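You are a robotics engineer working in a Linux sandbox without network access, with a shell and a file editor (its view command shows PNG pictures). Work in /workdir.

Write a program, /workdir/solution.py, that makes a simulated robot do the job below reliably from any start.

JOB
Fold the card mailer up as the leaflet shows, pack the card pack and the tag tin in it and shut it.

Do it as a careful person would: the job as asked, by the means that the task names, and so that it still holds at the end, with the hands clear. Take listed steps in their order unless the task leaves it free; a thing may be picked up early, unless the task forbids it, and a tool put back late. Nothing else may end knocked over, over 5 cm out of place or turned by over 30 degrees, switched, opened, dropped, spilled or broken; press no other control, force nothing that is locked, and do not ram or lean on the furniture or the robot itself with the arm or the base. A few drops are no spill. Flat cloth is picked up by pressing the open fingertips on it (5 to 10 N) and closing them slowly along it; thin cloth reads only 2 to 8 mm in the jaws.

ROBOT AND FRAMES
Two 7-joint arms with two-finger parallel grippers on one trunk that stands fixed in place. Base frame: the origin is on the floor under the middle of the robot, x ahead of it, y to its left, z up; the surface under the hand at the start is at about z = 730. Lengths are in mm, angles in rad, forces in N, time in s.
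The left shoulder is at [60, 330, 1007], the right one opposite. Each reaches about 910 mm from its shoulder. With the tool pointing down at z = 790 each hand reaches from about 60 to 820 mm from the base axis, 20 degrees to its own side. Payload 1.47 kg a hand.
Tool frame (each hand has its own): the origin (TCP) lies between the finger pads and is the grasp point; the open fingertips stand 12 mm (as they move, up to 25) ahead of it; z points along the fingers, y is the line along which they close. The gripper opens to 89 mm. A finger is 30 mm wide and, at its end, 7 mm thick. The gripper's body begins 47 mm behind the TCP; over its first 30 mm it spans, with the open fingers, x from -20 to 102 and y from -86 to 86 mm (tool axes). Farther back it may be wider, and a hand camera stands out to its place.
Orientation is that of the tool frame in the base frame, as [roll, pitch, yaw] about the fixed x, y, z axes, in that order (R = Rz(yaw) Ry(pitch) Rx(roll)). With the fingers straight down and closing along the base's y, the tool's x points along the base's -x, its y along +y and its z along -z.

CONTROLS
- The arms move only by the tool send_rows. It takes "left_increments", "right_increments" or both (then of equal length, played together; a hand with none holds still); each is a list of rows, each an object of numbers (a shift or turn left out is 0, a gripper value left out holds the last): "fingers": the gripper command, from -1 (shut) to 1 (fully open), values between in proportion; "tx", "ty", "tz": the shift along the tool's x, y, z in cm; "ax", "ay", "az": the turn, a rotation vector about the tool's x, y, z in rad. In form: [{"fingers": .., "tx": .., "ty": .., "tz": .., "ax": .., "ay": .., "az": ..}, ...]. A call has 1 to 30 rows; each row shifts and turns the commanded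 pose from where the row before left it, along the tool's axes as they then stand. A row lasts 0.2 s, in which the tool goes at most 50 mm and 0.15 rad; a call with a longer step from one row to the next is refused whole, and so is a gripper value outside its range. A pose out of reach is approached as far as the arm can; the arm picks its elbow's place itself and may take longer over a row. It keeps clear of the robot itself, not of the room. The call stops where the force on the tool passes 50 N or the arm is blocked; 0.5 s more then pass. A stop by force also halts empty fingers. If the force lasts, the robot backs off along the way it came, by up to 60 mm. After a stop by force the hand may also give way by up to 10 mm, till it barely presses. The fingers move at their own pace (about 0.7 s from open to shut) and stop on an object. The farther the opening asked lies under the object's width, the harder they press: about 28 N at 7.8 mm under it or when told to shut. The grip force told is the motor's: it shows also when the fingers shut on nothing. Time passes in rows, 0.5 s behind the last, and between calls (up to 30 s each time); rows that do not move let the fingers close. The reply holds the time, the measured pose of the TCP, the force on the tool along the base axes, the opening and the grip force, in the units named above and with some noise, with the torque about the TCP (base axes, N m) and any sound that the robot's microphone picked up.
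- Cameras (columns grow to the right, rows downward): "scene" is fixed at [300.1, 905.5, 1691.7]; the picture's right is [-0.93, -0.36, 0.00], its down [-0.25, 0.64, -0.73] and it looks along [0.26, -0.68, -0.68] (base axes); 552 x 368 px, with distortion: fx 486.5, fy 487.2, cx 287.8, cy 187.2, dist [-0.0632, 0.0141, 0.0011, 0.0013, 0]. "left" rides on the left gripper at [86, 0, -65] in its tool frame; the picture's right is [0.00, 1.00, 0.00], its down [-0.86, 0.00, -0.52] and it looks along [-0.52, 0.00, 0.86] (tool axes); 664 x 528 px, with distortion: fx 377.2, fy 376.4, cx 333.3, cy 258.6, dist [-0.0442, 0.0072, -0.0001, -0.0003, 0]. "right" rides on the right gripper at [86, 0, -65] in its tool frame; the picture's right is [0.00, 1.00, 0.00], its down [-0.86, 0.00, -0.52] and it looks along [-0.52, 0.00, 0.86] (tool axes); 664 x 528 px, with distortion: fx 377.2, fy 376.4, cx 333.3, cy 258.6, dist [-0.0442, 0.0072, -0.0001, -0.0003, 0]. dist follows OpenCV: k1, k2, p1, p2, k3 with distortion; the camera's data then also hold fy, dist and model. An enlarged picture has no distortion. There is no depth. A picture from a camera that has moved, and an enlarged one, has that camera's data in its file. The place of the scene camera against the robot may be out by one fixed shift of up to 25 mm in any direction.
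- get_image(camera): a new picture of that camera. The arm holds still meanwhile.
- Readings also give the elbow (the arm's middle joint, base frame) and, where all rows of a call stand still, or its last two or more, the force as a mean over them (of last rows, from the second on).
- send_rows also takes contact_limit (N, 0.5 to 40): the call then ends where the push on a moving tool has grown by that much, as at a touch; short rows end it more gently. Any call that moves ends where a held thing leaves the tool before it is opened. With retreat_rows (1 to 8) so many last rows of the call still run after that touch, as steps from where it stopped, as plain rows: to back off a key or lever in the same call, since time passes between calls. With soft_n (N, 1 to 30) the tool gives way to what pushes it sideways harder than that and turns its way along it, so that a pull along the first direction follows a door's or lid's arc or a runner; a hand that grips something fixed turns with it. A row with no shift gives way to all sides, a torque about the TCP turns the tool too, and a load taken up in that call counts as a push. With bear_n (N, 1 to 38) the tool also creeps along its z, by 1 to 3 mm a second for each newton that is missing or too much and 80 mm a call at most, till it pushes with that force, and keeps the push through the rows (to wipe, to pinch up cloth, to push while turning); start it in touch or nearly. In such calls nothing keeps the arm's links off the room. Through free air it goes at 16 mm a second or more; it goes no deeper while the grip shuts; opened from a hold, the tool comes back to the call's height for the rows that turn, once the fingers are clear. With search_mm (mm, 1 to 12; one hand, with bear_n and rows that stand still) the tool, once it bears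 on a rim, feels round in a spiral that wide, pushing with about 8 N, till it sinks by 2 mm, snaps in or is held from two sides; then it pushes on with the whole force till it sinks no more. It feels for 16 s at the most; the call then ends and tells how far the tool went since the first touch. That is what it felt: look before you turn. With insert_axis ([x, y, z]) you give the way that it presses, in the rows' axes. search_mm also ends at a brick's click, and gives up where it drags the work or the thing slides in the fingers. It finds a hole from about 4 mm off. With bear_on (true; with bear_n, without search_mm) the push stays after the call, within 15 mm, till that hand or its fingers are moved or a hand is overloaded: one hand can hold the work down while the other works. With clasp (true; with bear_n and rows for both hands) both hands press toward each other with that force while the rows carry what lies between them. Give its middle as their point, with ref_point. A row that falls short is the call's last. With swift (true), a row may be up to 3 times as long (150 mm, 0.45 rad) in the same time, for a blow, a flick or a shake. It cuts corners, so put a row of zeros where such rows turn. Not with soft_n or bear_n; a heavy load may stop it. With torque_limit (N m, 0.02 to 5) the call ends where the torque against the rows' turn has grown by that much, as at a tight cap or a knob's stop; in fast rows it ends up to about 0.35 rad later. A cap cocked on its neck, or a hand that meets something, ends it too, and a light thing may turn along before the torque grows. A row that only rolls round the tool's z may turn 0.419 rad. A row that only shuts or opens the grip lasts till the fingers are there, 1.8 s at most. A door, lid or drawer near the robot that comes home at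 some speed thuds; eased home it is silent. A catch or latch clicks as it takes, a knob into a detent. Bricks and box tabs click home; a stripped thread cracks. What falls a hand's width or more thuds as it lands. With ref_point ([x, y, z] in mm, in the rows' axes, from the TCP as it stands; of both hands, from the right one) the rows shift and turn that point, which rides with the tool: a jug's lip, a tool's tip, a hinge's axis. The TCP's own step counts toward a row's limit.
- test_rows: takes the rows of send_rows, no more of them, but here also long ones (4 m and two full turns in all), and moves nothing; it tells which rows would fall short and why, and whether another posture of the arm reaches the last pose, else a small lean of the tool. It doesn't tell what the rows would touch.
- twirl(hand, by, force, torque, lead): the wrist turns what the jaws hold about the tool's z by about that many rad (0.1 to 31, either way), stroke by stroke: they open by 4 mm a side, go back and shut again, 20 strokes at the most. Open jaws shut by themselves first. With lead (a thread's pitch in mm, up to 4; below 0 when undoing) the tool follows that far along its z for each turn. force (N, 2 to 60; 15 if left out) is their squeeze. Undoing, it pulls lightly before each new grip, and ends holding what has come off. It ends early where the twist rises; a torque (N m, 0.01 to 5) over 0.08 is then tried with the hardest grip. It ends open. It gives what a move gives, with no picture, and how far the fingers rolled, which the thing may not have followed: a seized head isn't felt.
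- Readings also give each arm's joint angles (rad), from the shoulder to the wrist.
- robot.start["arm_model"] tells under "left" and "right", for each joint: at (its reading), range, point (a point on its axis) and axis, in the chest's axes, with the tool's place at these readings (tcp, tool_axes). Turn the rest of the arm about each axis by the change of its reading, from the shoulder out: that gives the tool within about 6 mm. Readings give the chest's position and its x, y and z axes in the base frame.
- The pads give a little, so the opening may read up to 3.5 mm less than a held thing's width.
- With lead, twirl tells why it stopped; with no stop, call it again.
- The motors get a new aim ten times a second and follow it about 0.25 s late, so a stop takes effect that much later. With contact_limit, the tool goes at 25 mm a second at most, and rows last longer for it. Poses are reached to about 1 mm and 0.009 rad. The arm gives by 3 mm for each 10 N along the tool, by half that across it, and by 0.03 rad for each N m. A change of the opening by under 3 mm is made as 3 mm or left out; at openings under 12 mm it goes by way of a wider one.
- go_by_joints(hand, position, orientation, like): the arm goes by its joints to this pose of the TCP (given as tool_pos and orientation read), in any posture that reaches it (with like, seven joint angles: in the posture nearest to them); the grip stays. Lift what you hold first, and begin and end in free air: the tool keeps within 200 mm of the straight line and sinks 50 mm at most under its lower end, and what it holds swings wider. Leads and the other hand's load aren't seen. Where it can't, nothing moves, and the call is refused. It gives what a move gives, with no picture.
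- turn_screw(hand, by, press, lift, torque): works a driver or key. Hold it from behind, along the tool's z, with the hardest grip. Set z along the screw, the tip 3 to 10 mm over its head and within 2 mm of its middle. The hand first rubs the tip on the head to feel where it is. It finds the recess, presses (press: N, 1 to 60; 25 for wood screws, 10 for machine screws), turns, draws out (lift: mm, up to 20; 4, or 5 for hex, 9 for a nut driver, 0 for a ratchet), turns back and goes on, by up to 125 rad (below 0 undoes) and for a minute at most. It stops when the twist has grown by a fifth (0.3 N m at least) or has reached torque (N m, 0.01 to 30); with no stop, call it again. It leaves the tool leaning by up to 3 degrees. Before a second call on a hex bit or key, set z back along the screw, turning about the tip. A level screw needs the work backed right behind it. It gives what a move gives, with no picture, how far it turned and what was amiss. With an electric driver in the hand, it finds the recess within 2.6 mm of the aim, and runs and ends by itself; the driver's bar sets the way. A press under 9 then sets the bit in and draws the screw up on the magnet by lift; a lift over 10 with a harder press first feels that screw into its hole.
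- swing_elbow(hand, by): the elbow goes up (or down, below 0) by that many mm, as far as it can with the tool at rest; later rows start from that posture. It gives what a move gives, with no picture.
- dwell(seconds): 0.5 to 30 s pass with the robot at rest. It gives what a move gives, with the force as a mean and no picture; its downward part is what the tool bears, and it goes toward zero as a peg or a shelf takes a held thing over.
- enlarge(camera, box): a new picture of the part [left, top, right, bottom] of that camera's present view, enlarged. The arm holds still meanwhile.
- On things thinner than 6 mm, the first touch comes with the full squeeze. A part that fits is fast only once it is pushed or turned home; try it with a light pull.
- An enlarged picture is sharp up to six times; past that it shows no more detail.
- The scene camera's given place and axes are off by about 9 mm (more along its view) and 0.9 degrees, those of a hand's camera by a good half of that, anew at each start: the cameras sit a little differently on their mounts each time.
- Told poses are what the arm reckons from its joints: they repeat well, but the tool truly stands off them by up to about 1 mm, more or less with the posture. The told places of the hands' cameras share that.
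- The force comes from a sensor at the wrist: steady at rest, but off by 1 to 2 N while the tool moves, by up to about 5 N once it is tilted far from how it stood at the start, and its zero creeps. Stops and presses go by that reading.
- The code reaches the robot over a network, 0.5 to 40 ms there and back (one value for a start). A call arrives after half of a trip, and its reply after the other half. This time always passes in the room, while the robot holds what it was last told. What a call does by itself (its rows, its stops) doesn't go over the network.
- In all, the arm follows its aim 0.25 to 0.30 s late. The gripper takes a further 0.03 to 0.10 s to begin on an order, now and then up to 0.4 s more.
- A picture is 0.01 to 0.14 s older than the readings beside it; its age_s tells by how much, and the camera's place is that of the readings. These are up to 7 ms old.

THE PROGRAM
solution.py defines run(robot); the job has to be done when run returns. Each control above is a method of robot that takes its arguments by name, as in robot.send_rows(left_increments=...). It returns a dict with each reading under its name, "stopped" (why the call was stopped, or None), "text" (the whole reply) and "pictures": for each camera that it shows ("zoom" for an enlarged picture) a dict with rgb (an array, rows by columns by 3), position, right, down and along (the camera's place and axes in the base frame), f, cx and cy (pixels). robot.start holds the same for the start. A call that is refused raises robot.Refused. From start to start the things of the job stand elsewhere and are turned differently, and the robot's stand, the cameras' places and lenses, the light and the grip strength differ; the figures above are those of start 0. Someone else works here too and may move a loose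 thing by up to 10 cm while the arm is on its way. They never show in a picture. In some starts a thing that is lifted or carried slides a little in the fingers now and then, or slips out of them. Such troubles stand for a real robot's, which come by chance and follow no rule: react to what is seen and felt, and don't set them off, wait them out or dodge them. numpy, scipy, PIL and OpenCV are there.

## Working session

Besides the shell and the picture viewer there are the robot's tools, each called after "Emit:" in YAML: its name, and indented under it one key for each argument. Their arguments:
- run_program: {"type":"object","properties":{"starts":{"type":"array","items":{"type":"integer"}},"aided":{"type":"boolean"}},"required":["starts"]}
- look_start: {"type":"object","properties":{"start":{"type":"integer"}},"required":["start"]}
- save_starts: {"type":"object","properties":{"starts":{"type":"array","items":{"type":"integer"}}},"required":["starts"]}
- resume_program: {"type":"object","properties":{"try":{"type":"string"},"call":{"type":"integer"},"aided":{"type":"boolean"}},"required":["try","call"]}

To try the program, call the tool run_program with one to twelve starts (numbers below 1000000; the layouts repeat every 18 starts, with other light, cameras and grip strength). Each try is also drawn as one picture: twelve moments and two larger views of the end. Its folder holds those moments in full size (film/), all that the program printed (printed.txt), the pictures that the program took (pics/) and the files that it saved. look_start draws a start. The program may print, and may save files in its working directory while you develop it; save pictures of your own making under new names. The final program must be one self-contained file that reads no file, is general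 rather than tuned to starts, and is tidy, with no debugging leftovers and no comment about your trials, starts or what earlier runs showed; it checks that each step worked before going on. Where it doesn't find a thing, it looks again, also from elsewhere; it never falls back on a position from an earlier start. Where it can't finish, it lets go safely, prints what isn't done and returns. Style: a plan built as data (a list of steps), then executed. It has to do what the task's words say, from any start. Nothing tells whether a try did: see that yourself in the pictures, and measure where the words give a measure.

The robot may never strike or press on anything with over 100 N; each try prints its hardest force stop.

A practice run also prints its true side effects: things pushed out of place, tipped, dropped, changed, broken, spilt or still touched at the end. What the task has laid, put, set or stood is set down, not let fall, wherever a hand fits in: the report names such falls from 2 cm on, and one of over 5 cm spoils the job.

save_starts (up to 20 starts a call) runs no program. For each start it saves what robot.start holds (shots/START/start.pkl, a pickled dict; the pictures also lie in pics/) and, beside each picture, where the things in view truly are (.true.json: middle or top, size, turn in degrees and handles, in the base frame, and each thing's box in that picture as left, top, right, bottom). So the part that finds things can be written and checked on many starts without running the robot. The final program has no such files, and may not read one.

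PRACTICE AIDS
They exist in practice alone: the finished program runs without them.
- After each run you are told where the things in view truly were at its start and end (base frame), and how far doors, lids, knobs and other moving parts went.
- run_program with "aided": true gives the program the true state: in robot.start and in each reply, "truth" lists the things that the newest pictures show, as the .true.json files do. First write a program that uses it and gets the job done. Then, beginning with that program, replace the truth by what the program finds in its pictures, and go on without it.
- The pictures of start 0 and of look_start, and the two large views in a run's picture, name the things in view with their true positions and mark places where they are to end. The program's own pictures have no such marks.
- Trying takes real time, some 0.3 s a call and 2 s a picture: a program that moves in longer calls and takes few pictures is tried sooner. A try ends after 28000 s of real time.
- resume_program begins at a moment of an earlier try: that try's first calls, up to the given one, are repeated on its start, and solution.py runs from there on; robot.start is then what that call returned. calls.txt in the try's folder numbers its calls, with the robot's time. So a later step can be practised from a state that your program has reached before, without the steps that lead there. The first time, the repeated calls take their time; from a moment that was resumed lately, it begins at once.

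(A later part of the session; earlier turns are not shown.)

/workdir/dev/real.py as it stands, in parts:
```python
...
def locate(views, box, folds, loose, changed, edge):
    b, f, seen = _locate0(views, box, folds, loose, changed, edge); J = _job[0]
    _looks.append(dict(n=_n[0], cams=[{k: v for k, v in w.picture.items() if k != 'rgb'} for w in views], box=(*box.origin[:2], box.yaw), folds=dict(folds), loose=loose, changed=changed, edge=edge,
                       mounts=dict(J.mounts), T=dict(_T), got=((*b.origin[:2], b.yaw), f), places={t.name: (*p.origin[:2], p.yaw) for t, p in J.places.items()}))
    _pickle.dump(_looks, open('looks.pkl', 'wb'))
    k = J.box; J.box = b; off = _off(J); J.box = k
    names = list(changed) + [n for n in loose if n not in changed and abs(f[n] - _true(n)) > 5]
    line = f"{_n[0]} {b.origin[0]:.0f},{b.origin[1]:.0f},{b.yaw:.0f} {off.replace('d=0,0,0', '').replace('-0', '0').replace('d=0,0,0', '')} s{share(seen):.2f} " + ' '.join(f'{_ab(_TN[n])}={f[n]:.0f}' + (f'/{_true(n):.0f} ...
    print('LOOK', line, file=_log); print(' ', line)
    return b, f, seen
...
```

Emit:
resume_program:
  try: "032_start12"
  call: 251
  aided: true

```text
start 12: the program ran to its end; ended at 423 s after 0 calls; force stops 1, the hardest at 51 N; side effects: none; picture: runs/033_start12/film.png
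truly, at the start (base frame, mm): card mailer middle [573.0, -30.0, 731.0], turned -81.0 degrees; card pack middle [652.0, 276.0, 739.0], turned 18.0 degrees; card mailer inside top [577.0, -30.0, 733.0], turned -81.0 degrees; tag tin middle [661.0, -371.0, 739.0], turned -88.0 degrees; card mailer right front ear middle [503.0, -170.0, 731.0], turned to -0.0 degrees (shut 90.0, open 0.0); leaf pane middle [593.0, 542.0, 739.0], turned -94.0 degrees; card mailer front wall middle [482.0, -45.0, 731.0], turned to 0.0 degrees (shut 90.0, open 0.0); card mailer right outer wall middle [594.0, -164.0, 731.0], turned to 0.0 degrees (shut 90.0, open 0.0); card mailer right wall top middle [600.0, -198.0, 731.0], turned to 0.0 degrees (shut 90.0, open 0.0); card mailer right inner wall middle [605.0, -232.0, 731.0], turned to 0.0 degrees (shut 90.0, open 0.0); leaf pane middle [596.0, 459.0, 739.0], turned 0.0 degrees; leaf frame middle [709.0, 709.0, 736.0], turned -90.0 degrees; large silicone mat middle [710.0, 710.0, 731.0], turned -90.0 degrees; leaf pane middle [695.0, 525.0, 739.0], turned 38.0 degrees; card mailer right back ear middle [684.0, -142.0, 731.0], turned to 0.0 degrees (shut 90.0, open 0.0); leaf pane middle [701.0, 447.0, 739.0], turned 144.0 degrees
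truly, at the end (base frame, mm): card mailer middle [477.0, -25.0, 731.0], turned -90.0 degrees; card pack middle [652.0, 276.0, 739.0], turned 18.0 degrees; card mailer inside top [481.0, -25.0, 733.0], turned -90.0 degrees; tag tin middle [661.0, -371.0, 739.0], turned -88.0 degrees; card mailer tuck flap middle [555.0, -25.0, 942.0], turned to -0.0 degrees (shut 90.0, open 0.0); card mailer right lid wing middle [543.0, -140.0, 855.0], turned to 15.4 degrees (shut 90.0, open 0.0); card mailer left lid wing middle [549.0, 90.0, 855.0], turned to 0.6 degrees (shut 90.0, open 0.0); card mailer right front ear middle [439.0, -126.0, 765.0], turned to 88.4 degrees (shut 90.0, open 0.0); card mailer left front ear middle [439.0, 76.0, 765.0], turned to 88.3 degrees (shut 90.0, open 0.0); card mailer lid middle [549.0, -25.0, 854.0], turned to 1.2 degrees (shut 90.0, open 0.0); card mailer front wall middle [411.0, -25.0, 762.0], turned to 82.2 degrees (shut 90.0, open 0.0); card mailer right back ear middle [514.0, -127.0, 764.0], turned to 86.0 degrees (shut 90.0, open 0.0); card mailer left back ear middle [514.0, 77.0, 764.0], turned to 84.8 degrees (shut 90.0, open 0.0); card mailer right outer wall middle [477.0, -160.0, 732.0], turned to 0.3 degrees (shut 90.0, open 0.0); card mailer left wall top middle [477.0, 145.0, 732.0], turned to -0.4 degrees (shut 90.0, open 0.0); card mailer left outer wall middle [477.0, 110.0, 732.0], turned to 0.2 degrees (shut 90.0, open 0.0)
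truly, parts that move: card mailer right front ear turns from 90 (shut) to 0 (open) degrees: -0 at the start, -15.8 to 172 on the way, 88.4 at the end; card mailer front wall turns from 90 (shut) to 0 (open) degrees: 0 at the start, -4.3 to 143.7 on the way, 82.2 at the end; card mailer right outer wall turns from 90 (shut) to 0 (open) degrees: 0 at the start, 0 to 0.3 on the way, 0.3 at the end; card mailer right wall top turns from 90 (shut) to 0 (open) degrees: 0 at the start, -0.7 to 0.4 on the way, -0.5 at the end; card mailer right inner wall turns from 90 (shut) to 0 (open) degrees: 0 at the start, 0 to 0.8 on the way, 0.5 at the end; card mailer right back ear turns from 90 (shut) to 0 (open) degrees: 0 at the start, -42.3 to 167.9 on the way, 86 at the end; card mailer left front ear turns from 90 (shut) to 0 (open) degrees: -0 at the start, -15.8 to 172 on the way, 88.3 at the end; card mailer left inner wall turns from 90 (shut) to 0 (open) degrees: 0 at the start, 0 to 0.9 on the way, 0.4 at the end
```

```bash
cd /workdir; dev/lg 033 268 300
```

```text
(no output)
```

```bash
cd /workdir; ls -la --time-style=full-iso runs/033_start12 runs/032_start7 runs/032_start12 | cut -c24-; cat runs/033_start12/printed.txt; tail -12 solution.py; cat runs/033_start12/log.txt | head -5; ls -la --time-style=full-iso runs/032_start12/pics | sed -n '4p;$p'
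```

```text
nt    4096 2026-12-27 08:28:33.523281116 +0000 .
nt    4096 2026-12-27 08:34:39.659298620 +0000 ..
nt   12027 1970-01-01 00:00:00.000000000 +0000 calls.txt
nt    4096 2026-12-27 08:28:33.475281114 +0000 film
nt 1564094 1970-01-01 00:00:00.000000000 +0000 film.png
nt   27839 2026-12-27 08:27:50.159279043 +0000 log.txt
nt  126136 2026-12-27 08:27:50.159279043 +0000 looks.pkl
nt    4096 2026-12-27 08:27:48.617124449 +0000 pics
nt    2152 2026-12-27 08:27:50.859279077 +0000 printed.txt
nt   68533 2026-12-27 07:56:29.039763494 +0000 solution.py



nt    4096 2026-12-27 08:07:21.971220328 +0000 .
nt    4096 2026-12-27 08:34:39.659298620 +0000 ..
nt    4747 1970-01-01 00:00:00.000000000 +0000 calls.txt
nt    4096 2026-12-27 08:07:21.935220326 +0000 film
nt 1522711 1970-01-01 00:00:00.000000000 +0000 film.png
nt    9397 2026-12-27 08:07:07.103219617 +0000 log.txt
nt   97994 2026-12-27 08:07:07.103219617 +0000 looks.pkl
nt    4096 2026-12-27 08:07:06.255205968 +0000 pics
nt    1203 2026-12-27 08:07:07.903219655 +0000 printed.txt
nt   68533 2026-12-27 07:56:29.551859287 +0000 solution.py



nt    4096 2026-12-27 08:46:19.615332082 +0000 .
nt    4096 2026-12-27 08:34:39.659298620 +0000 ..
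nt    5492 1970-01-01 00:00:00.000000000 +0000 calls.txt
nt    4096 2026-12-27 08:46:19.611332082 +0000 film
nt 1585878 1970-01-01 00:00:00.000000000 +0000 film.png
nt       0 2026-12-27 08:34:40.655298667 +0000 log.txt
nt    4096 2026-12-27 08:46:03.338690478 +0000 pics
nt       0 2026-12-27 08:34:40.184606991 +0000 printed.txt
nt   70189 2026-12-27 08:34:39.667049810 +0000 solution.py
RESUME = [{'n': 251, 'mounts': {'left': (5.894139332929233, 3.5594628305782705, 12.865986824939954, -0.5787778937454653, 0.04566518712585573, 0.5717419701762348), 'right': (1.3193289918002555, 3.3232864552757393, 3.6946295641852274, 0.13945739526111137, -0.3079388154515823, 0.1778783632934553)}, 'edge': 399.1540795830481, 'got': ((476.40686512228245, -24.36286698533639, -90.46867574773803), {'front': 90.0, 'back': 90.0, 'lid': 1.0897311377696008, 'tuck': -1.0988151239492425, 'right front ear': 80.47123236774748, 'right back ear': 86.7560010370389, 'right wing': 16.02228952064244, 'right outer': 90.0, 'right top': 82.0, 'right inner': 98.0, 'left front ear': 85.72083658420127, 'left back ear': 87.12678347833715, 'left wing': 0.9870839797721309, 'left outer': 0.0, 'left top': 0.0, 'left inner': 0.0}), 'places': {'card pack': (649.7764129073788, 273.7254248593737, 198.0), 'tag tin': (654.9358222275241, -373.42884956125386, 320.0)}}]
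def run(robot):
    job = resume(robot, None, 251)
    try:
        for step in PLAN[9:10]: carry_out(job, step)
    except Unfinished as x: print('UNFINISHED', step.text, x)
chunk(['fold_side'],1); TRIES=1
_g=Arms.grip
def _grip(self,h,o):
    if h=='right' and o==0 and _n[0]>270: raise Unfinished('stop')
    _g(self,h,o)
Arms.grip=_grip
-rw-r--r-- 1 agent agent    273 1970-01-01 00:00:00.000000000 +0000 000_left.json
-rw-r--r-- 1 agent agent 509848 1970-01-01 00:00:00.000000000 +0000 599_right.png
```

```bash
cd /workdir; sed -i 's/got=((\*b.origin\[:2\], b.yaw), f)/got=((*b.origin[:2], b.yaw), dict(f))/' dev/real.py; sed -i "s/'front': 90.0, 'back': 90.0/'front': 69.0, 'back': 84.0/; s/'right outer': 90.0, 'right top': 82.0, 'right inner': 98.0/'right outer': 0.0, 'right top': 0.0, 'right inner': 0.0/" solution.py
```

```text
(no output)
```

Emit:
resume_program:
  try: "032_start12"
  call: 251
  aided: true

```text
start 12: the program ran to its end; ended at 475 s after 44 calls; force stops 0; side effects: mailer front is still touched; mailer right side is still touched; mailer right inner is still touched; picture: runs/034_start12/film.png
truly, at the start (base frame, mm): card mailer middle [573.0, -30.0, 731.0], turned -81.0 degrees; card pack middle [652.0, 276.0, 739.0], turned 18.0 degrees; card mailer inside top [577.0, -30.0, 733.0], turned -81.0 degrees; tag tin middle [661.0, -371.0, 739.0], turned -88.0 degrees; card mailer right front ear middle [503.0, -170.0, 731.0], turned to -0.0 degrees (shut 90.0, open 0.0); leaf pane middle [593.0, 542.0, 739.0], turned -94.0 degrees; card mailer front wall middle [482.0, -45.0, 731.0], turned to 0.0 degrees (shut 90.0, open 0.0); card mailer right outer wall middle [594.0, -164.0, 731.0], turned to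 0.0 degrees (shut 90.0, open 0.0); card mailer right wall top middle [600.0, -198.0, 731.0], turned to 0.0 degrees (shut 90.0, open 0.0); card mailer right inner wall middle [605.0, -232.0, 731.0], turned to 0.0 degrees (shut 90.0, open 0.0); leaf pane middle [596.0, 459.0, 739.0], turned 0.0 degrees; leaf frame middle [709.0, 709.0, 736.0], turned -90.0 degrees; large silicone mat middle [710.0, 710.0, 731.0], turned -90.0 degrees; leaf pane middle [695.0, 525.0, 739.0], turned 38.0 degrees; card mailer right back ear middle [684.0, -142.0, 731.0], turned to 0.0 degrees (shut 90.0, open 0.0); leaf pane middle [701.0, 447.0, 739.0], turned 144.0 degrees
truly, at the end (base frame, mm): card mailer middle [478.0, -25.0, 732.0], turned -90.0 degrees; card pack middle [652.0, 276.0, 739.0], turned 18.0 degrees; card mailer inside top [482.0, -25.0, 733.0], turned -90.0 degrees; tag tin middle [661.0, -371.0, 739.0], turned -88.0 degrees; card mailer right wall top middle [477.0, -124.0, 795.0], turned to 93.2 degrees (shut 90.0, open 0.0); card mailer right inner wall middle [477.0, -110.0, 766.0], turned to 66.0 degrees (shut 90.0, open 0.0); card mailer right outer wall middle [477.0, -128.0, 764.0], turned to 89.7 degrees (shut 90.0, open 0.0); card mailer right front ear middle [443.0, -124.0, 762.0], turned to 89.6 degrees (shut 90.0, open 0.0); card mailer right back ear middle [514.0, -124.0, 764.0], turned to 91.2 degrees (shut 90.0, open 0.0); card mailer left front ear middle [444.0, 76.0, 762.0], turned to 88.2 degrees (shut 90.0, open 0.0); card mailer front wall middle [416.0, -24.0, 763.0], turned to 90.0 degrees (shut 90.0, open 0.0); card mailer left back ear middle [515.0, 78.0, 764.0], turned to 84.7 degrees (shut 90.0, open 0.0); card mailer right lid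 wing middle [542.0, -139.0, 856.0], turned to 15.3 degrees (shut 90.0, open 0.0); card mailer left outer wall middle [479.0, 110.0, 732.0], turned to 0.6 degrees (shut 90.0, open 0.0); card mailer back wall middle [542.0, -25.0, 763.0], turned to 85.1 degrees (shut 90.0, open 0.0); card mailer left wall top middle [479.0, 145.0, 732.0], turned to 0.5 degrees (shut 90.0, open 0.0)
truly, parts that move: card mailer right front ear turns from 90 (shut) to 0 (open) degrees: -0 at the start, -0 to 96.7 on the way, 89.6 at the end; card mailer front wall turns from 90 (shut) to 0 (open) degrees: 0 at the start, 0 to 90.1 on the way, 90 at the end; card mailer right outer wall turns from 90 (shut) to 0 (open) degrees: 0 at the start, 0 to 90.6 on the way, 89.7 at the end; card mailer right wall top turns from 90 (shut) to 0 (open) degrees: 0 at the start, -0.5 to 93.2 on the way, 93.2 at the end; card mailer right inner wall turns from 90 (shut) to 0 (open) degrees: 0 at the start, 0 to 66 on the way, 66 at the end; card mailer right back ear turns from 90 (shut) to 0 (open) degrees: 0 at the start, 0 to 95.8 on the way, 91.2 at the end; card mailer tuck flap turns from 90 (shut) to 0 (open) degrees: -0 at the start, -0 to -0 on the way, -0 at the end; card mailer right lid wing turns from 90 (shut) to 0 (open) degrees: 15.4 at the start, 15.3 to 15.4 on the way, 15.3 at the end
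UNFINISHED raise the right side and roll it over the ears stop
```

```bash
cd /workdir; dev/lg 034 268 300
```

```text
268 fold_side:1006 sr d=2,1,0 row=57 riw=6 rwt=6 l-1,-1,8 r2,0,-1 
269 fold_side:1006 sr d=2,1,0 row=65 l0,0,7 r2,-1,0 
270 fold_side:1006 sr d=2,1,0 row=72 l0,0,6 r2,-1,0 
271 fold_side:1006 sr d=2,1,0 bw=80 row=80 l1,1,5 
272 fold_side:1006 sr d=2,1,0 row=88 rbe=89 l0,0,6 
273 fold_side:1007 sr d=2,1,0 rwt=5 l0,0,7 
274 fold_side:1007 sr d=2,1,0 row=90 rfe=90 l-1,-1,8 
275 fold_side:1007 sr d=1,2,0 riw=8 rwt=10 l0,0,6 r3,-1,0 
276 fold_side:1007 sr d=1,2,0 riw=12 rwt=15 l0,0,6 r3,-2,0 
277 fold_side:1007 sr d=1,2,0 rwt=22 l0,0,5 r3,-2,1 
278 fold_side:1007 sr d=1,2,0 rwt=30 l0,0,6 
279 fold_side:1007 sr d=1,2,0 rwt=37 rbe=91 l-1,-1,7 
280 fold_side:1007 sr d=1,2,0 rwt=46 l-1,0,6 
281 fold_side:1007 sr d=1,2,0 rwt=53 l-1,-1,8 
282 fold_side:1007 sr d=1,2,0 rwt=61 rbe=93 l0,0,6 
283 fold_side:1007 sr d=1,2,0 rwt=67 l0,0,6 r1,-2,2 
284 fold_side:1007 sr d=1,2,0 riw=15 rwt=72 l-1,0,6 r1,-2,2 
285 fold_side:1007 sr d=1,2,0 bw=82 riw=18 rwt=76 rbe=95 l-1,0,6 r3,-2,4 
286 fold_side:1007 sr d=1,2,0 riw=21 rwt=79 rfe=94 l-1,0,6 r4,-1,5 
287 fold_side:1007 sr d=1,2,0 riw=27 rfe=97 l-1,0,6 r5,-2,6 
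288 fold_side:1007 sr d=1,2,0 riw=35 rwt=81 rfe=94 stopped in row 1 (right hand): the held thing left the tool; the comma 
289 fold_side:1007 sr d=0,1,-1 rfe=90 l-2,-1,2 
290 fold_side:1007 sr d=1,2,0 bw=84 riw=42 rwt=85 stopped in row 1 (right hand): the held thing left the tool; the comma 
291 fold_side:1007 sr d=1,2,0 
292 fold_side:1007 sr d=0,2,0 riw=45 rwt=88 rbe=94 r2,-1,3 
293 fold_side:1007 sr d=0,2,0 riw=50 rwt=90 r2,0,4 
294 fold_side:1007 sr d=0,2,0 riw=57 rwt=92 r2,-1,4 
295 fold_side:1010 sr d=1,2,0 riw=66 rbe=91 
```

```bash
cd /workdir; dev/lg 032_start12 78 132; awk '{t=$2; d=t-p; p=t; k=$4; s[k]+=d; n[k]++} END{for(k in s) print k,n[k],s[k]}' runs/032_start12/calls.txt
```

```text
78 hold_side:848 sl d=0,1,1 l0,-4,17 
79 hold_side:848 sl d=0,1,1 l-1,-5,24 lw89.3 
80 hold_side:848 sl d=0,1,1 l0,-6,33 lw89.5 
81 hold_side:848 sl d=0,1,1 l0,-5,35 lw89.5 
82 hold_side:848 sl d=0,1,1 l0,-4,37 lw89.5 
83 hold_side:848 sl d=0,1,1 l0,-5,37 lw89.5 
84 hold_side:848 sl d=0,1,1 l1,-3,36 lw89.5 
85 crease_back:889 gr d=0,1,1 l1,-3,35 r3,0,-1 lw89.5 
86 crease_back:890 sr d=0,1,1 bw=86 l1,-3,36 r3,2,1 lw89.5 
87 crease_back:891 sr d=0,0,1 bw=131 l1,-3,36 r0,3,0 lw90.0 
88 press_over:865 sr d=0,0,1 bw=135 l1,-3,36 r0,1,4 lw90.0 
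89 press_over:865 sr d=0,0,1 bw=138 lbe=-3 rbe=-3 l1,-3,35 r0,3,6 lw90.0 
90 press_over:865 sr d=0,0,1 bw=140 lbe=-7 rbe=-7 l1,-3,35 r1,2,11 lw90.0 
91 press_over:865 sr d=0,0,1 bw=143 lbe=-12 rbe=-12 l1,-3,35 r1,3,17 lw90.0 
92 press_over:865 sr d=0,0,1 bw=146 lbe=-19 rbe=-19 l1,-3,35 r3,2,24 lw90.0 
93 press_over:865 sr d=0,0,1 bw=148 lbe=-26 rbe=-26 l1,-3,35 r2,2,32 lw90.0 
94 press_over:865 sr d=0,0,1 bw=151 lbe=-33 rbe=-33 l1,-3,35 r3,1,40 lw89.5 
95 press_over:865 sr d=1,-2,0 lbe=-42 rbe=-42 l-1,-3,9 r0,0,4 stopped in row 2 (right hand): the force on the tool passed its limit 
96 press_over:867 sr d=1,-3,0 bw=134 lbe=-18 rbe=-18 l-1,-2,8 
97 crease_back:893 sr d=1,-3,0 rbe=-16 l-1,-1,8 r3,1,1 
98 crease_back:894 sl d=1,-3,0 r3,1,1 stopped in row 3 (left hand): the held thing left the tool; the comman 
99 crease_back:894 sl d=1,-3,0 r3,1,1 
100 look:725 sl d=1,-3,0 bw=86 r3,1,1 
101 look:725 sl d=1,-3,0 r3,1,1 
102 look:725 gl d=1,-3,0 r3,1,0 
103 look:725 sr d=1,-3,0 
104 look:725 gr d=1,-3,0 
105 see:705 gl d=1,-3,0 
106 see:705 gr d=1,-3,0 
LOOK 106 475,-25,-91 d=0,1,1 s0.88 bw=85/86
111 hold_side:848 sl d=0,1,1 l-1,-4,17 lw88.3 
112 hold_side:848 sl d=0,1,1 l-1,-5,26 lw89.3 
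113 hold_side:848 sl d=0,1,1 l0,-5,33 lw89.5 
114 hold_side:848 sl d=0,1,1 l0,-5,35 lw89.5 
115 hold_side:848 sl d=0,1,1 l0,-4,36 lw89.5 
116 hold_side:848 sl d=0,1,1 l0,-3,36 lw89.5 
117 hold_side:848 sl d=0,1,1 l0,-4,38 lw89.5 
118 crease_front:900 sr d=0,1,1 l0,-4,38 lw89.5 
119 crease_front:900 gr d=0,1,1 l0,-4,38 lw89.5 
120 crease_front:901 sr d=0,3,1 fw=130 l1,-4,38 r0,-4,0 lw89.5 
121 press_over:865 sr d=0,3,1 fw=134 l1,-3,38 r1,-2,4 lw89.5 
122 press_over:865 sr d=0,3,1 fw=139 lfe=-4 rfe=-4 l1,-3,38 r2,-6,7 lw89.5 
123 press_over:865 sr d=0,4,1 fw=141 lfe=-8 rfe=-8 l1,-3,38 r2,-9,7 lw89.5 
124 press_over:865 sr d=0,4,1 fw=143 lfe=-13 rfe=-13 l1,-3,37 r1,-8,6 lw89.5 
125 press_over:865 sr d=0,4,1 lfe=-16 rfe=-16 l1,-3,37 r2,-5,7 lw89.5 
126 press_over:867 sr d=0,4,1 fw=133 lfe=-2 rfe=-2 l-1,-1,4 r0,-2,2 stopped in row 3 (right hand): the held thing left the tool; the comma 
127 press_over:867 sr d=0,4,1 l-1,-1,5 
128 crease_front:903 sr d=0,4,1 fw=82 l-1,0,5 
129 crease_front:904 sl d=0,4,1 
130 look:725 sl d=0,4,1 
131 look:725 sl d=0,4,1 
132 look:725 gl d=0,4,1 
get_image 48 1.5
send_rows 411 732.1
go_by_joints 84 228.6
```

```bash
cd /workdir; ls; ls dev; wc -l dev/core.py dev/eyes.py dev/job.py dev/real.py; cat dev/mk
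```

```text
__pycache__
dev
pics
runs
shots
solution.py
start0
arm.py
core.py
eyes.py
job.py
lg
lib0.py
lib1.py
loc.py
mk
model.py
old
r
real.py
sim.py
vis.py
vt.py
  311 dev/core.py
  307 dev/eyes.py
  628 dev/job.py
   66 dev/real.py
 1312 total
#!/bin/bash
# mk            : full program with logging;  mk final : without;  mk RUN N K : resume after look N of RUN at plan step K
cd /workdir/dev
if [ "$1" = final ]; then cat core.py eyes.py job.py > ../solution.py
else cat core.py eyes.py job.py real.py > ../solution.py
if [ -n "$1" ]; then python3 - "$@" >> ../solution.py <<'P'
import pickle,sys,numpy as np
run,n,k=sys.argv[1],int(sys.argv[2]),sys.argv[3]
L=[l for l in pickle.load(open(f'/workdir/runs/{run}/looks.pkl','rb')) if l['n']==n][0]
fl=lambda t:tuple(map(float,t))
print('RESUME =',[dict(n=n,mounts={h:fl(m) for h,m in L['mounts'].items()},edge=float(L['edge']),got=(fl(L['got'][0]),{a:float(b) for a,b in L['got'][1].items()}),places={a:fl(b) for a,b in L['places'].items()})])
print(f'''def run(robot):
    job = resume(robot, None, {n})
    try:
        for step in PLAN[{k if ':' in k else k+':'}]: carry_out(job, step)
    except Unfinished as x: print('UNFINISHED', step.text, x)''')
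P
fi; fi; python3 -m py_compile ../solution.py
```

```bash
cd /workdir; cat dev/core.py
```

```text
from collections import namedtuple
from types import SimpleNamespace

import cv2
import numpy as np
from scipy.optimize import least_squares
from scipy.spatial.transform import Rotation

HANDS = ("left", "right")
SIDE = {"right": 1, "left": -1}
OTHER = {"left": "right", "right": "left"}
TABLE_Z = 730.0
OPEN = 88.9                      # widest opening of the jaws
CARD = 2.8                       # thickness of the card
X, Y, Z = np.eye(3)
# Balls that together hold a hand and its camera, in the tool frame.
HAND_BALLS = np.array([(0, -25, 0), (0, 25, 0), (0, -40, -65), (0, 40, -65), (86, 0, -72), (0, 0, -140), (0, 0, -220)], float)
BALL_RADII = np.array([30, 30, 45, 45, 30, 58, 55], float)


class Unfinished(Exception):
    """The job cannot go on; the text says why."""


class Stopped(Unfinished):
    """A move did not go as planned; its step can be tried again."""


def vec(*a):
    return np.array(a, float)


def unit(v):
    v = np.asarray(v, float)
    return v / np.linalg.norm(v)


def cos(deg):
    return np.cos(np.radians(deg))


def sin(deg):
    return np.sin(np.radians(deg))


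def turn(axis, deg):
    return Rotation.from_rotvec(unit(axis) * np.radians(deg)).as_matrix()


def wrap(deg):
    return (deg + 180.0) % 360.0 - 180.0


def sweep(a, b, step):
    """Values from a to b, both included, at most step apart."""
    return np.linspace(a, b, int(np.ceil(abs(b - a) / step)) + 1)


def tool_axes(fingers, camera):
    """Orientation with the fingers along one direction and the camera toward another."""
    z = unit(fingers)
    x = unit(np.asarray(camera, float) - z * (z @ camera))
    return np.column_stack([x, np.cross(z, x), z])


def tip_ahead(opening):
    """How far the fingertips stand ahead of the TCP at this opening."""
    return np.sqrt(55.0 ** 2 - (opening / 2 - 9.0) ** 2) - 29.9


class Frame:
    """A place on the table. For the mailer: x to its right, y toward its lid."""

    def __init__(self, x, y, yaw):
        self.origin, self.yaw, self.axes = vec(x, y, TABLE_Z), yaw, turn(Z, yaw)

    def world(self, p):
        return self.origin + np.asarray(p, float) @ self.axes.T

    def local(self, p):
        return (np.asarray(p, float) - self.origin) @ self.axes

    def pose(self, point, fingers, camera, opening=0.0, offset=(0, 0, 0)):
        """Hand pose that puts the fingertips' middle, moved by offset (tool axes), at point."""
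        axes = self.axes @ tool_axes(fingers, camera)
        return self.world(point) - axes @ (vec(*offset) + Z * tip_ahead(opening)), axes, opening

    def pad_pose(self, point, fingers, camera, opening, side, depth=0.0):
        """Hand pose that puts the pad lying toward side at point, depth behind its tip."""
        sign = np.sign(tool_axes(fingers, camera)[:, 1] @ side)
        return self.pose(point, fingers, camera, opening, (0, sign * (opening / 2 + 0.5), -depth))

    def push_pose(self, point, fingers, camera, toward, centred=False):
        """Hand pose whose shut fingertips touch, at point, a face that lies toward a direction.

        With centred it is their middle, not the touching corner, that stands over the point."""
        n = unit(toward) @ tool_axes(fingers, camera)
        corner = vec(12 * np.clip(n[0] * 8, -1, 1), 4.5 * np.clip(n[1] * 8, -1, 1), -3) + 3 * n
        return self.pose(point, fingers, camera, 0.0, n * (corner @ n) if centred else corner)


def shifted(pose, by):
    return (pose[0] + by,) + tuple(pose[1:])


def opened(pose, opening):
    return pose[0], pose[1], opening


def backed(pose, mm):
    """The same pose, drawn back along the fingers."""
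    return shifted(pose, -mm * pose[1][:, 2])


class Kinematics:
    """One arm's joint model, to choose a posture that stays far from its limits."""

    def __init__(self, model, chest):
        self.at, self.range = np.array(model["at"]), np.array(model["range"])
        self.points = np.array(model["point"]) + chest
        self.axes = np.array([unit(a) for a in model["axis"]])
        self.tcp = np.array(model["tcp"]) + chest
        self.tool = Rotation.from_matrix(np.array(model["tool_axes"]).T).as_matrix()

    def forward(self, q):
        rot, shift, points, axes = np.eye(3), np.zeros(3), [], []
        turns = Rotation.from_rotvec(self.axes * (q - self.at)[:, None]).as_matrix()
        for point, axis, joint in zip(self.points, self.axes, turns):
            points.append(rot @ point + shift)
            axes.append(rot @ axis)
            shift, rot = shift + rot @ (point - joint @ point), rot @ joint
        return rot @ self.tcp + shift, rot @ self.tool, np.array(points), np.array(axes)

    def solve(self, position, axes, q):
        for _ in range(60):
            p, rot, points, joint_axes = self.forward(q)
            miss = np.r_[(position - p) / 300, Rotation.from_matrix(axes @ rot.T).as_rotvec()]
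            if np.linalg.norm(miss) < 5e-4:
                return (q + np.pi) % (2 * np.pi) - np.pi
            jac = np.vstack([np.cross(joint_axes, p - points).T / 300, joint_axes.T])
            step = jac.T @ np.linalg.solve(jac @ jac.T + 1e-3 * np.eye(6), miss)
            q = q + step * min(1.0, 0.3 / np.abs(step).max())
        return None

    def posture(self, position, axes):
        """Joint angles for a pose with the elbow up, or None."""
        def cost(q):
            room = np.minimum(q - self.range[:, 0], self.range[:, 1] - q).min()
            return q[2] ** 2 + 0.3 * q[4] ** 2 + 20 * max(0.0, 0.35 - room)
        seeds = [vec(a, 0, 0, 1.8, 0, 1.3, b) for a in (-0.3, 0.3, 0.9) for b in (-2, 0, 2)]
        found = [q for q in (self.solve(position, axes, q) for q in seeds) if q is not None]
        return min(found, key=cost, default=None)


class Arms:
    """Moves the hands through poses (position, axes, opening) given in the base frame."""

    def __init__(self, robot):
        self.robot, self.reply = robot, robot.start
        chest = np.array(robot.start["chest position"])
        self.model = {h: Kinematics(robot.start["arm_model"][h], chest) for h in HANDS}
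        self.aim = {h: self.measured(h) for h in HANDS}
        self.obstacles = np.empty((0, 3))

    def call(self, control, **arguments):
        try:
            reply = getattr(self.robot, control)(**arguments)
        except self.robot.Refused as refusal:
            raise Stopped(f"{control} was refused ({refusal})") from refusal
        if "left_tool_pos" in reply:
            self.reply = reply
        return reply

    def measured(self, hand):
        axes = Rotation.from_euler("xyz", self.reply[hand + "_orientation"]).as_matrix()
        return np.array(self.reply[hand + "_tool_pos"], float), axes, self.opening(hand)

    def opening(self, hand):
        return self.reply[hand + "_opening"]

    def force(self, hand):
        return np.array(self.reply[hand + "_ft_force"], float)

    def resync(self, hand):
        self.aim[hand] = self.measured(hand)[:2] + (self.aim[hand][2],)

    def _split(self, ways, step, angle):
        """Cuts the hands' ways into an equal number of short steps."""
        now, steps = {h: self.aim[h] for h in ways}, {h: [] for h in ways}
        for k in range(max(len(way) for way in ways.values())):
            to = {h: way[min(k, len(way) - 1)] for h, way in ways.items()}
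            spin = {h: Rotation.from_matrix(now[h][1].T @ to[h][1]).as_rotvec() for h in ways}
            count = max(max(np.linalg.norm(to[h][0] - now[h][0]) / step, np.linalg.norm(spin[h]) / angle,
                            abs(to[h][2] - now[h][2]) / 22 * (np.linalg.norm(to[h][0] - now[h][0]) > 0), 1) for h in ways)
            count = int(np.ceil(count - 1e-6))
            for h in ways:
                for t in np.arange(1, count + 1) / count:
                    steps[h].append((now[h][0] + t * (to[h][0] - now[h][0]),
                                     now[h][1] @ Rotation.from_rotvec(t * spin[h]).as_matrix(),
                                     now[h][2] + t * (to[h][2] - now[h][2])))
            now = to
        return steps

    def _rows(self, hand, steps):
        rows, last = [], self.aim[hand]
        for pose in steps:
            shift = last[1].T @ (pose[0] - last[0]) / 10
            spin = Rotation.from_matrix(last[1].T @ pose[1]).as_rotvec()
            values = [*shift, *spin, np.clip(2 * pose[2] / OPEN - 1, -1, 1)]
            rows.append(dict(zip(("tx", "ty", "tz", "ax", "ay", "az", "fingers"), map(float, values))))
            last = pose
        self.aim[hand] = last
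        return rows

    def move(self, ways, step=45.0, angle=0.145, **options):
        """Plays {hand: [poses]} together. Returns why it ended early, or None."""
        steps = self._split(ways, step, angle)
        while any(steps.values()):
            rows = {h + "_increments": self._rows(h, steps[h][:30]) for h in ways}
            reply = self.call("send_rows", **rows, **options)
            why = reply["stopped"]
            short = [h for h in ways if h + " hand out of reach" in reply["text"]]
            for hand in (ways if why else short):
                self.resync(hand)
            if why and "held thing left" in why:
                done = int(why.split("row ")[1].split()[0])
                steps = self._split({h: steps[h][done - 1:] for h in ways}, 45.0, 0.145)
            elif why or short:
                return why or "out of reach"
            else:
                steps = {h: steps[h][30:] for h in ways}
        return None

    def go(self, hand, *poses, **options):
        why = self.move({hand: poses}, **options)
        if why and "contact_limit" not in options:
            raise Stopped(f"the {hand} hand was stopped ({why})")
        return why

    def both(self, ways, **options):
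        why = self.move(ways, **options)
        if why:
            raise Stopped(f"the hands were stopped ({why})")

    def grip(self, hand, opening):
        self.go(hand, opened(self.aim[hand], opening))

    def _gaps(self, hand, postures):
        """The hand's gap to the obstacles and to the other hand, all along the joints' way through these postures."""
        position, axes, _ = self.measured(OTHER[hand])
        centres = np.vstack([self.obstacles, position + HAND_BALLS @ axes.T])
        radii = np.r_[np.zeros(len(self.obstacles)), BALL_RADII]
        gaps = []
        for first, last in zip(postures, postures[1:]):
            way = [self.model[hand].forward(q)[:2] for q in np.linspace(first, last, 20)]
            floor = min(way[0][0][2], way[-1][0][2]) - 45
            for position, axes in way:
                apart = np.linalg.norm((position + HAND_BALLS @ axes.T)[:, None] - centres, axis=2)
                gaps.append((apart - radii - BALL_RADII[:, None]).min() + min(0.0, position[2] - floor))
        return np.array(gaps)

    def jump(self, hand, pose):
        """Goes by the joints to a pose in free air, by a way point if need be, and arrives in a good posture."""
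        if abs(pose[2] - self.aim[hand][2]) > 1:
            self.grip(hand, pose[2])
        model, now = self.model[hand], np.array(self.reply[hand + "_joint angles"])
        goal = (pose, model.posture(*pose[:2]))
        if goal[1] is None:
            raise Stopped(f"the {hand} hand cannot reach {np.round(pose[0])}")
        asides = [vec(back, -SIDE[hand] * out, up) for back, out, up in ((0, 90, 0), (-60, 70, 70), (-60, 150, 110), (-130, 70, 140))]
        widest, route = -np.inf, None
        for via in [None] + [shifted(end, aside) for aside in asides for end in (pose, self.aim[hand])]:
            legs = [(via, model.posture(*via[:2])), goal] if via else [goal]
            if legs[0][1] is None:
                continue
            gaps = self._gaps(hand, [now] + [joints for _, joints in legs])
            if gaps.min() > widest:
                widest, route = gaps.min(), legs
            if widest > min(40, gaps[0] - 3, gaps[-1] - 3):
                break
        for (position, axes, _), joints in route:
            reply = self.call("go_by_joints", hand=hand, position=position.tolist(), like=joints.tolist(),
                              orientation=Rotation.from_matrix(axes).as_euler("xyz").tolist())
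            self.resync(hand)
            if reply["stopped"]:
                raise Stopped(f"the {hand} hand was stopped ({reply['stopped']})")

    def retire(self, hand, pose):
        """Goes to a high pose from lower down: straight there while the fingers turn downward, then by the joints."""
        position, axes, opening = self.aim[hand]
        if position[2] < pose[0][2] - 30:
            downward = Rotation.align_vectors([-Z], [axes[:, 2]])[0].as_matrix() @ axes
            self.move({hand: [(pose[0] - SIDE[hand] * 50 * Y, downward, opening)]})
        if np.linalg.norm(self.aim[hand][0] - pose[0]) > 25 or not np.allclose(self.aim[hand][1], pose[1], atol=0.1):
            self.jump(hand, pose)

    def press(self, hand, pose, newtons):
        """Sets the fingertips down at pose and presses straight down with about this force."""
        self.go(hand, shifted(pose, 12 * Z))
        wanted = self.force(hand) + newtons * Z
        self.go(hand, shifted(pose, -0.15 * newtons * Z), step=6)
        for _ in range(6):
            excess = self.force(hand) - wanted
            if np.linalg.norm(excess) < 0.1 * newtons:
                return
            self.go(hand, shifted(self.aim[hand], np.clip(excess / (5, 5, 3.3), -4, 4)), step=4)

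    def bear_down(self, hand, pose, newtons):
        """The same, and the push stays whatever stops the other hand."""
        self.press(hand, pose, newtons)
        self.move({hand: [self.aim[hand]] * 3}, bear_n=-newtons * pose[1][2, 2], bear_on=True)
```

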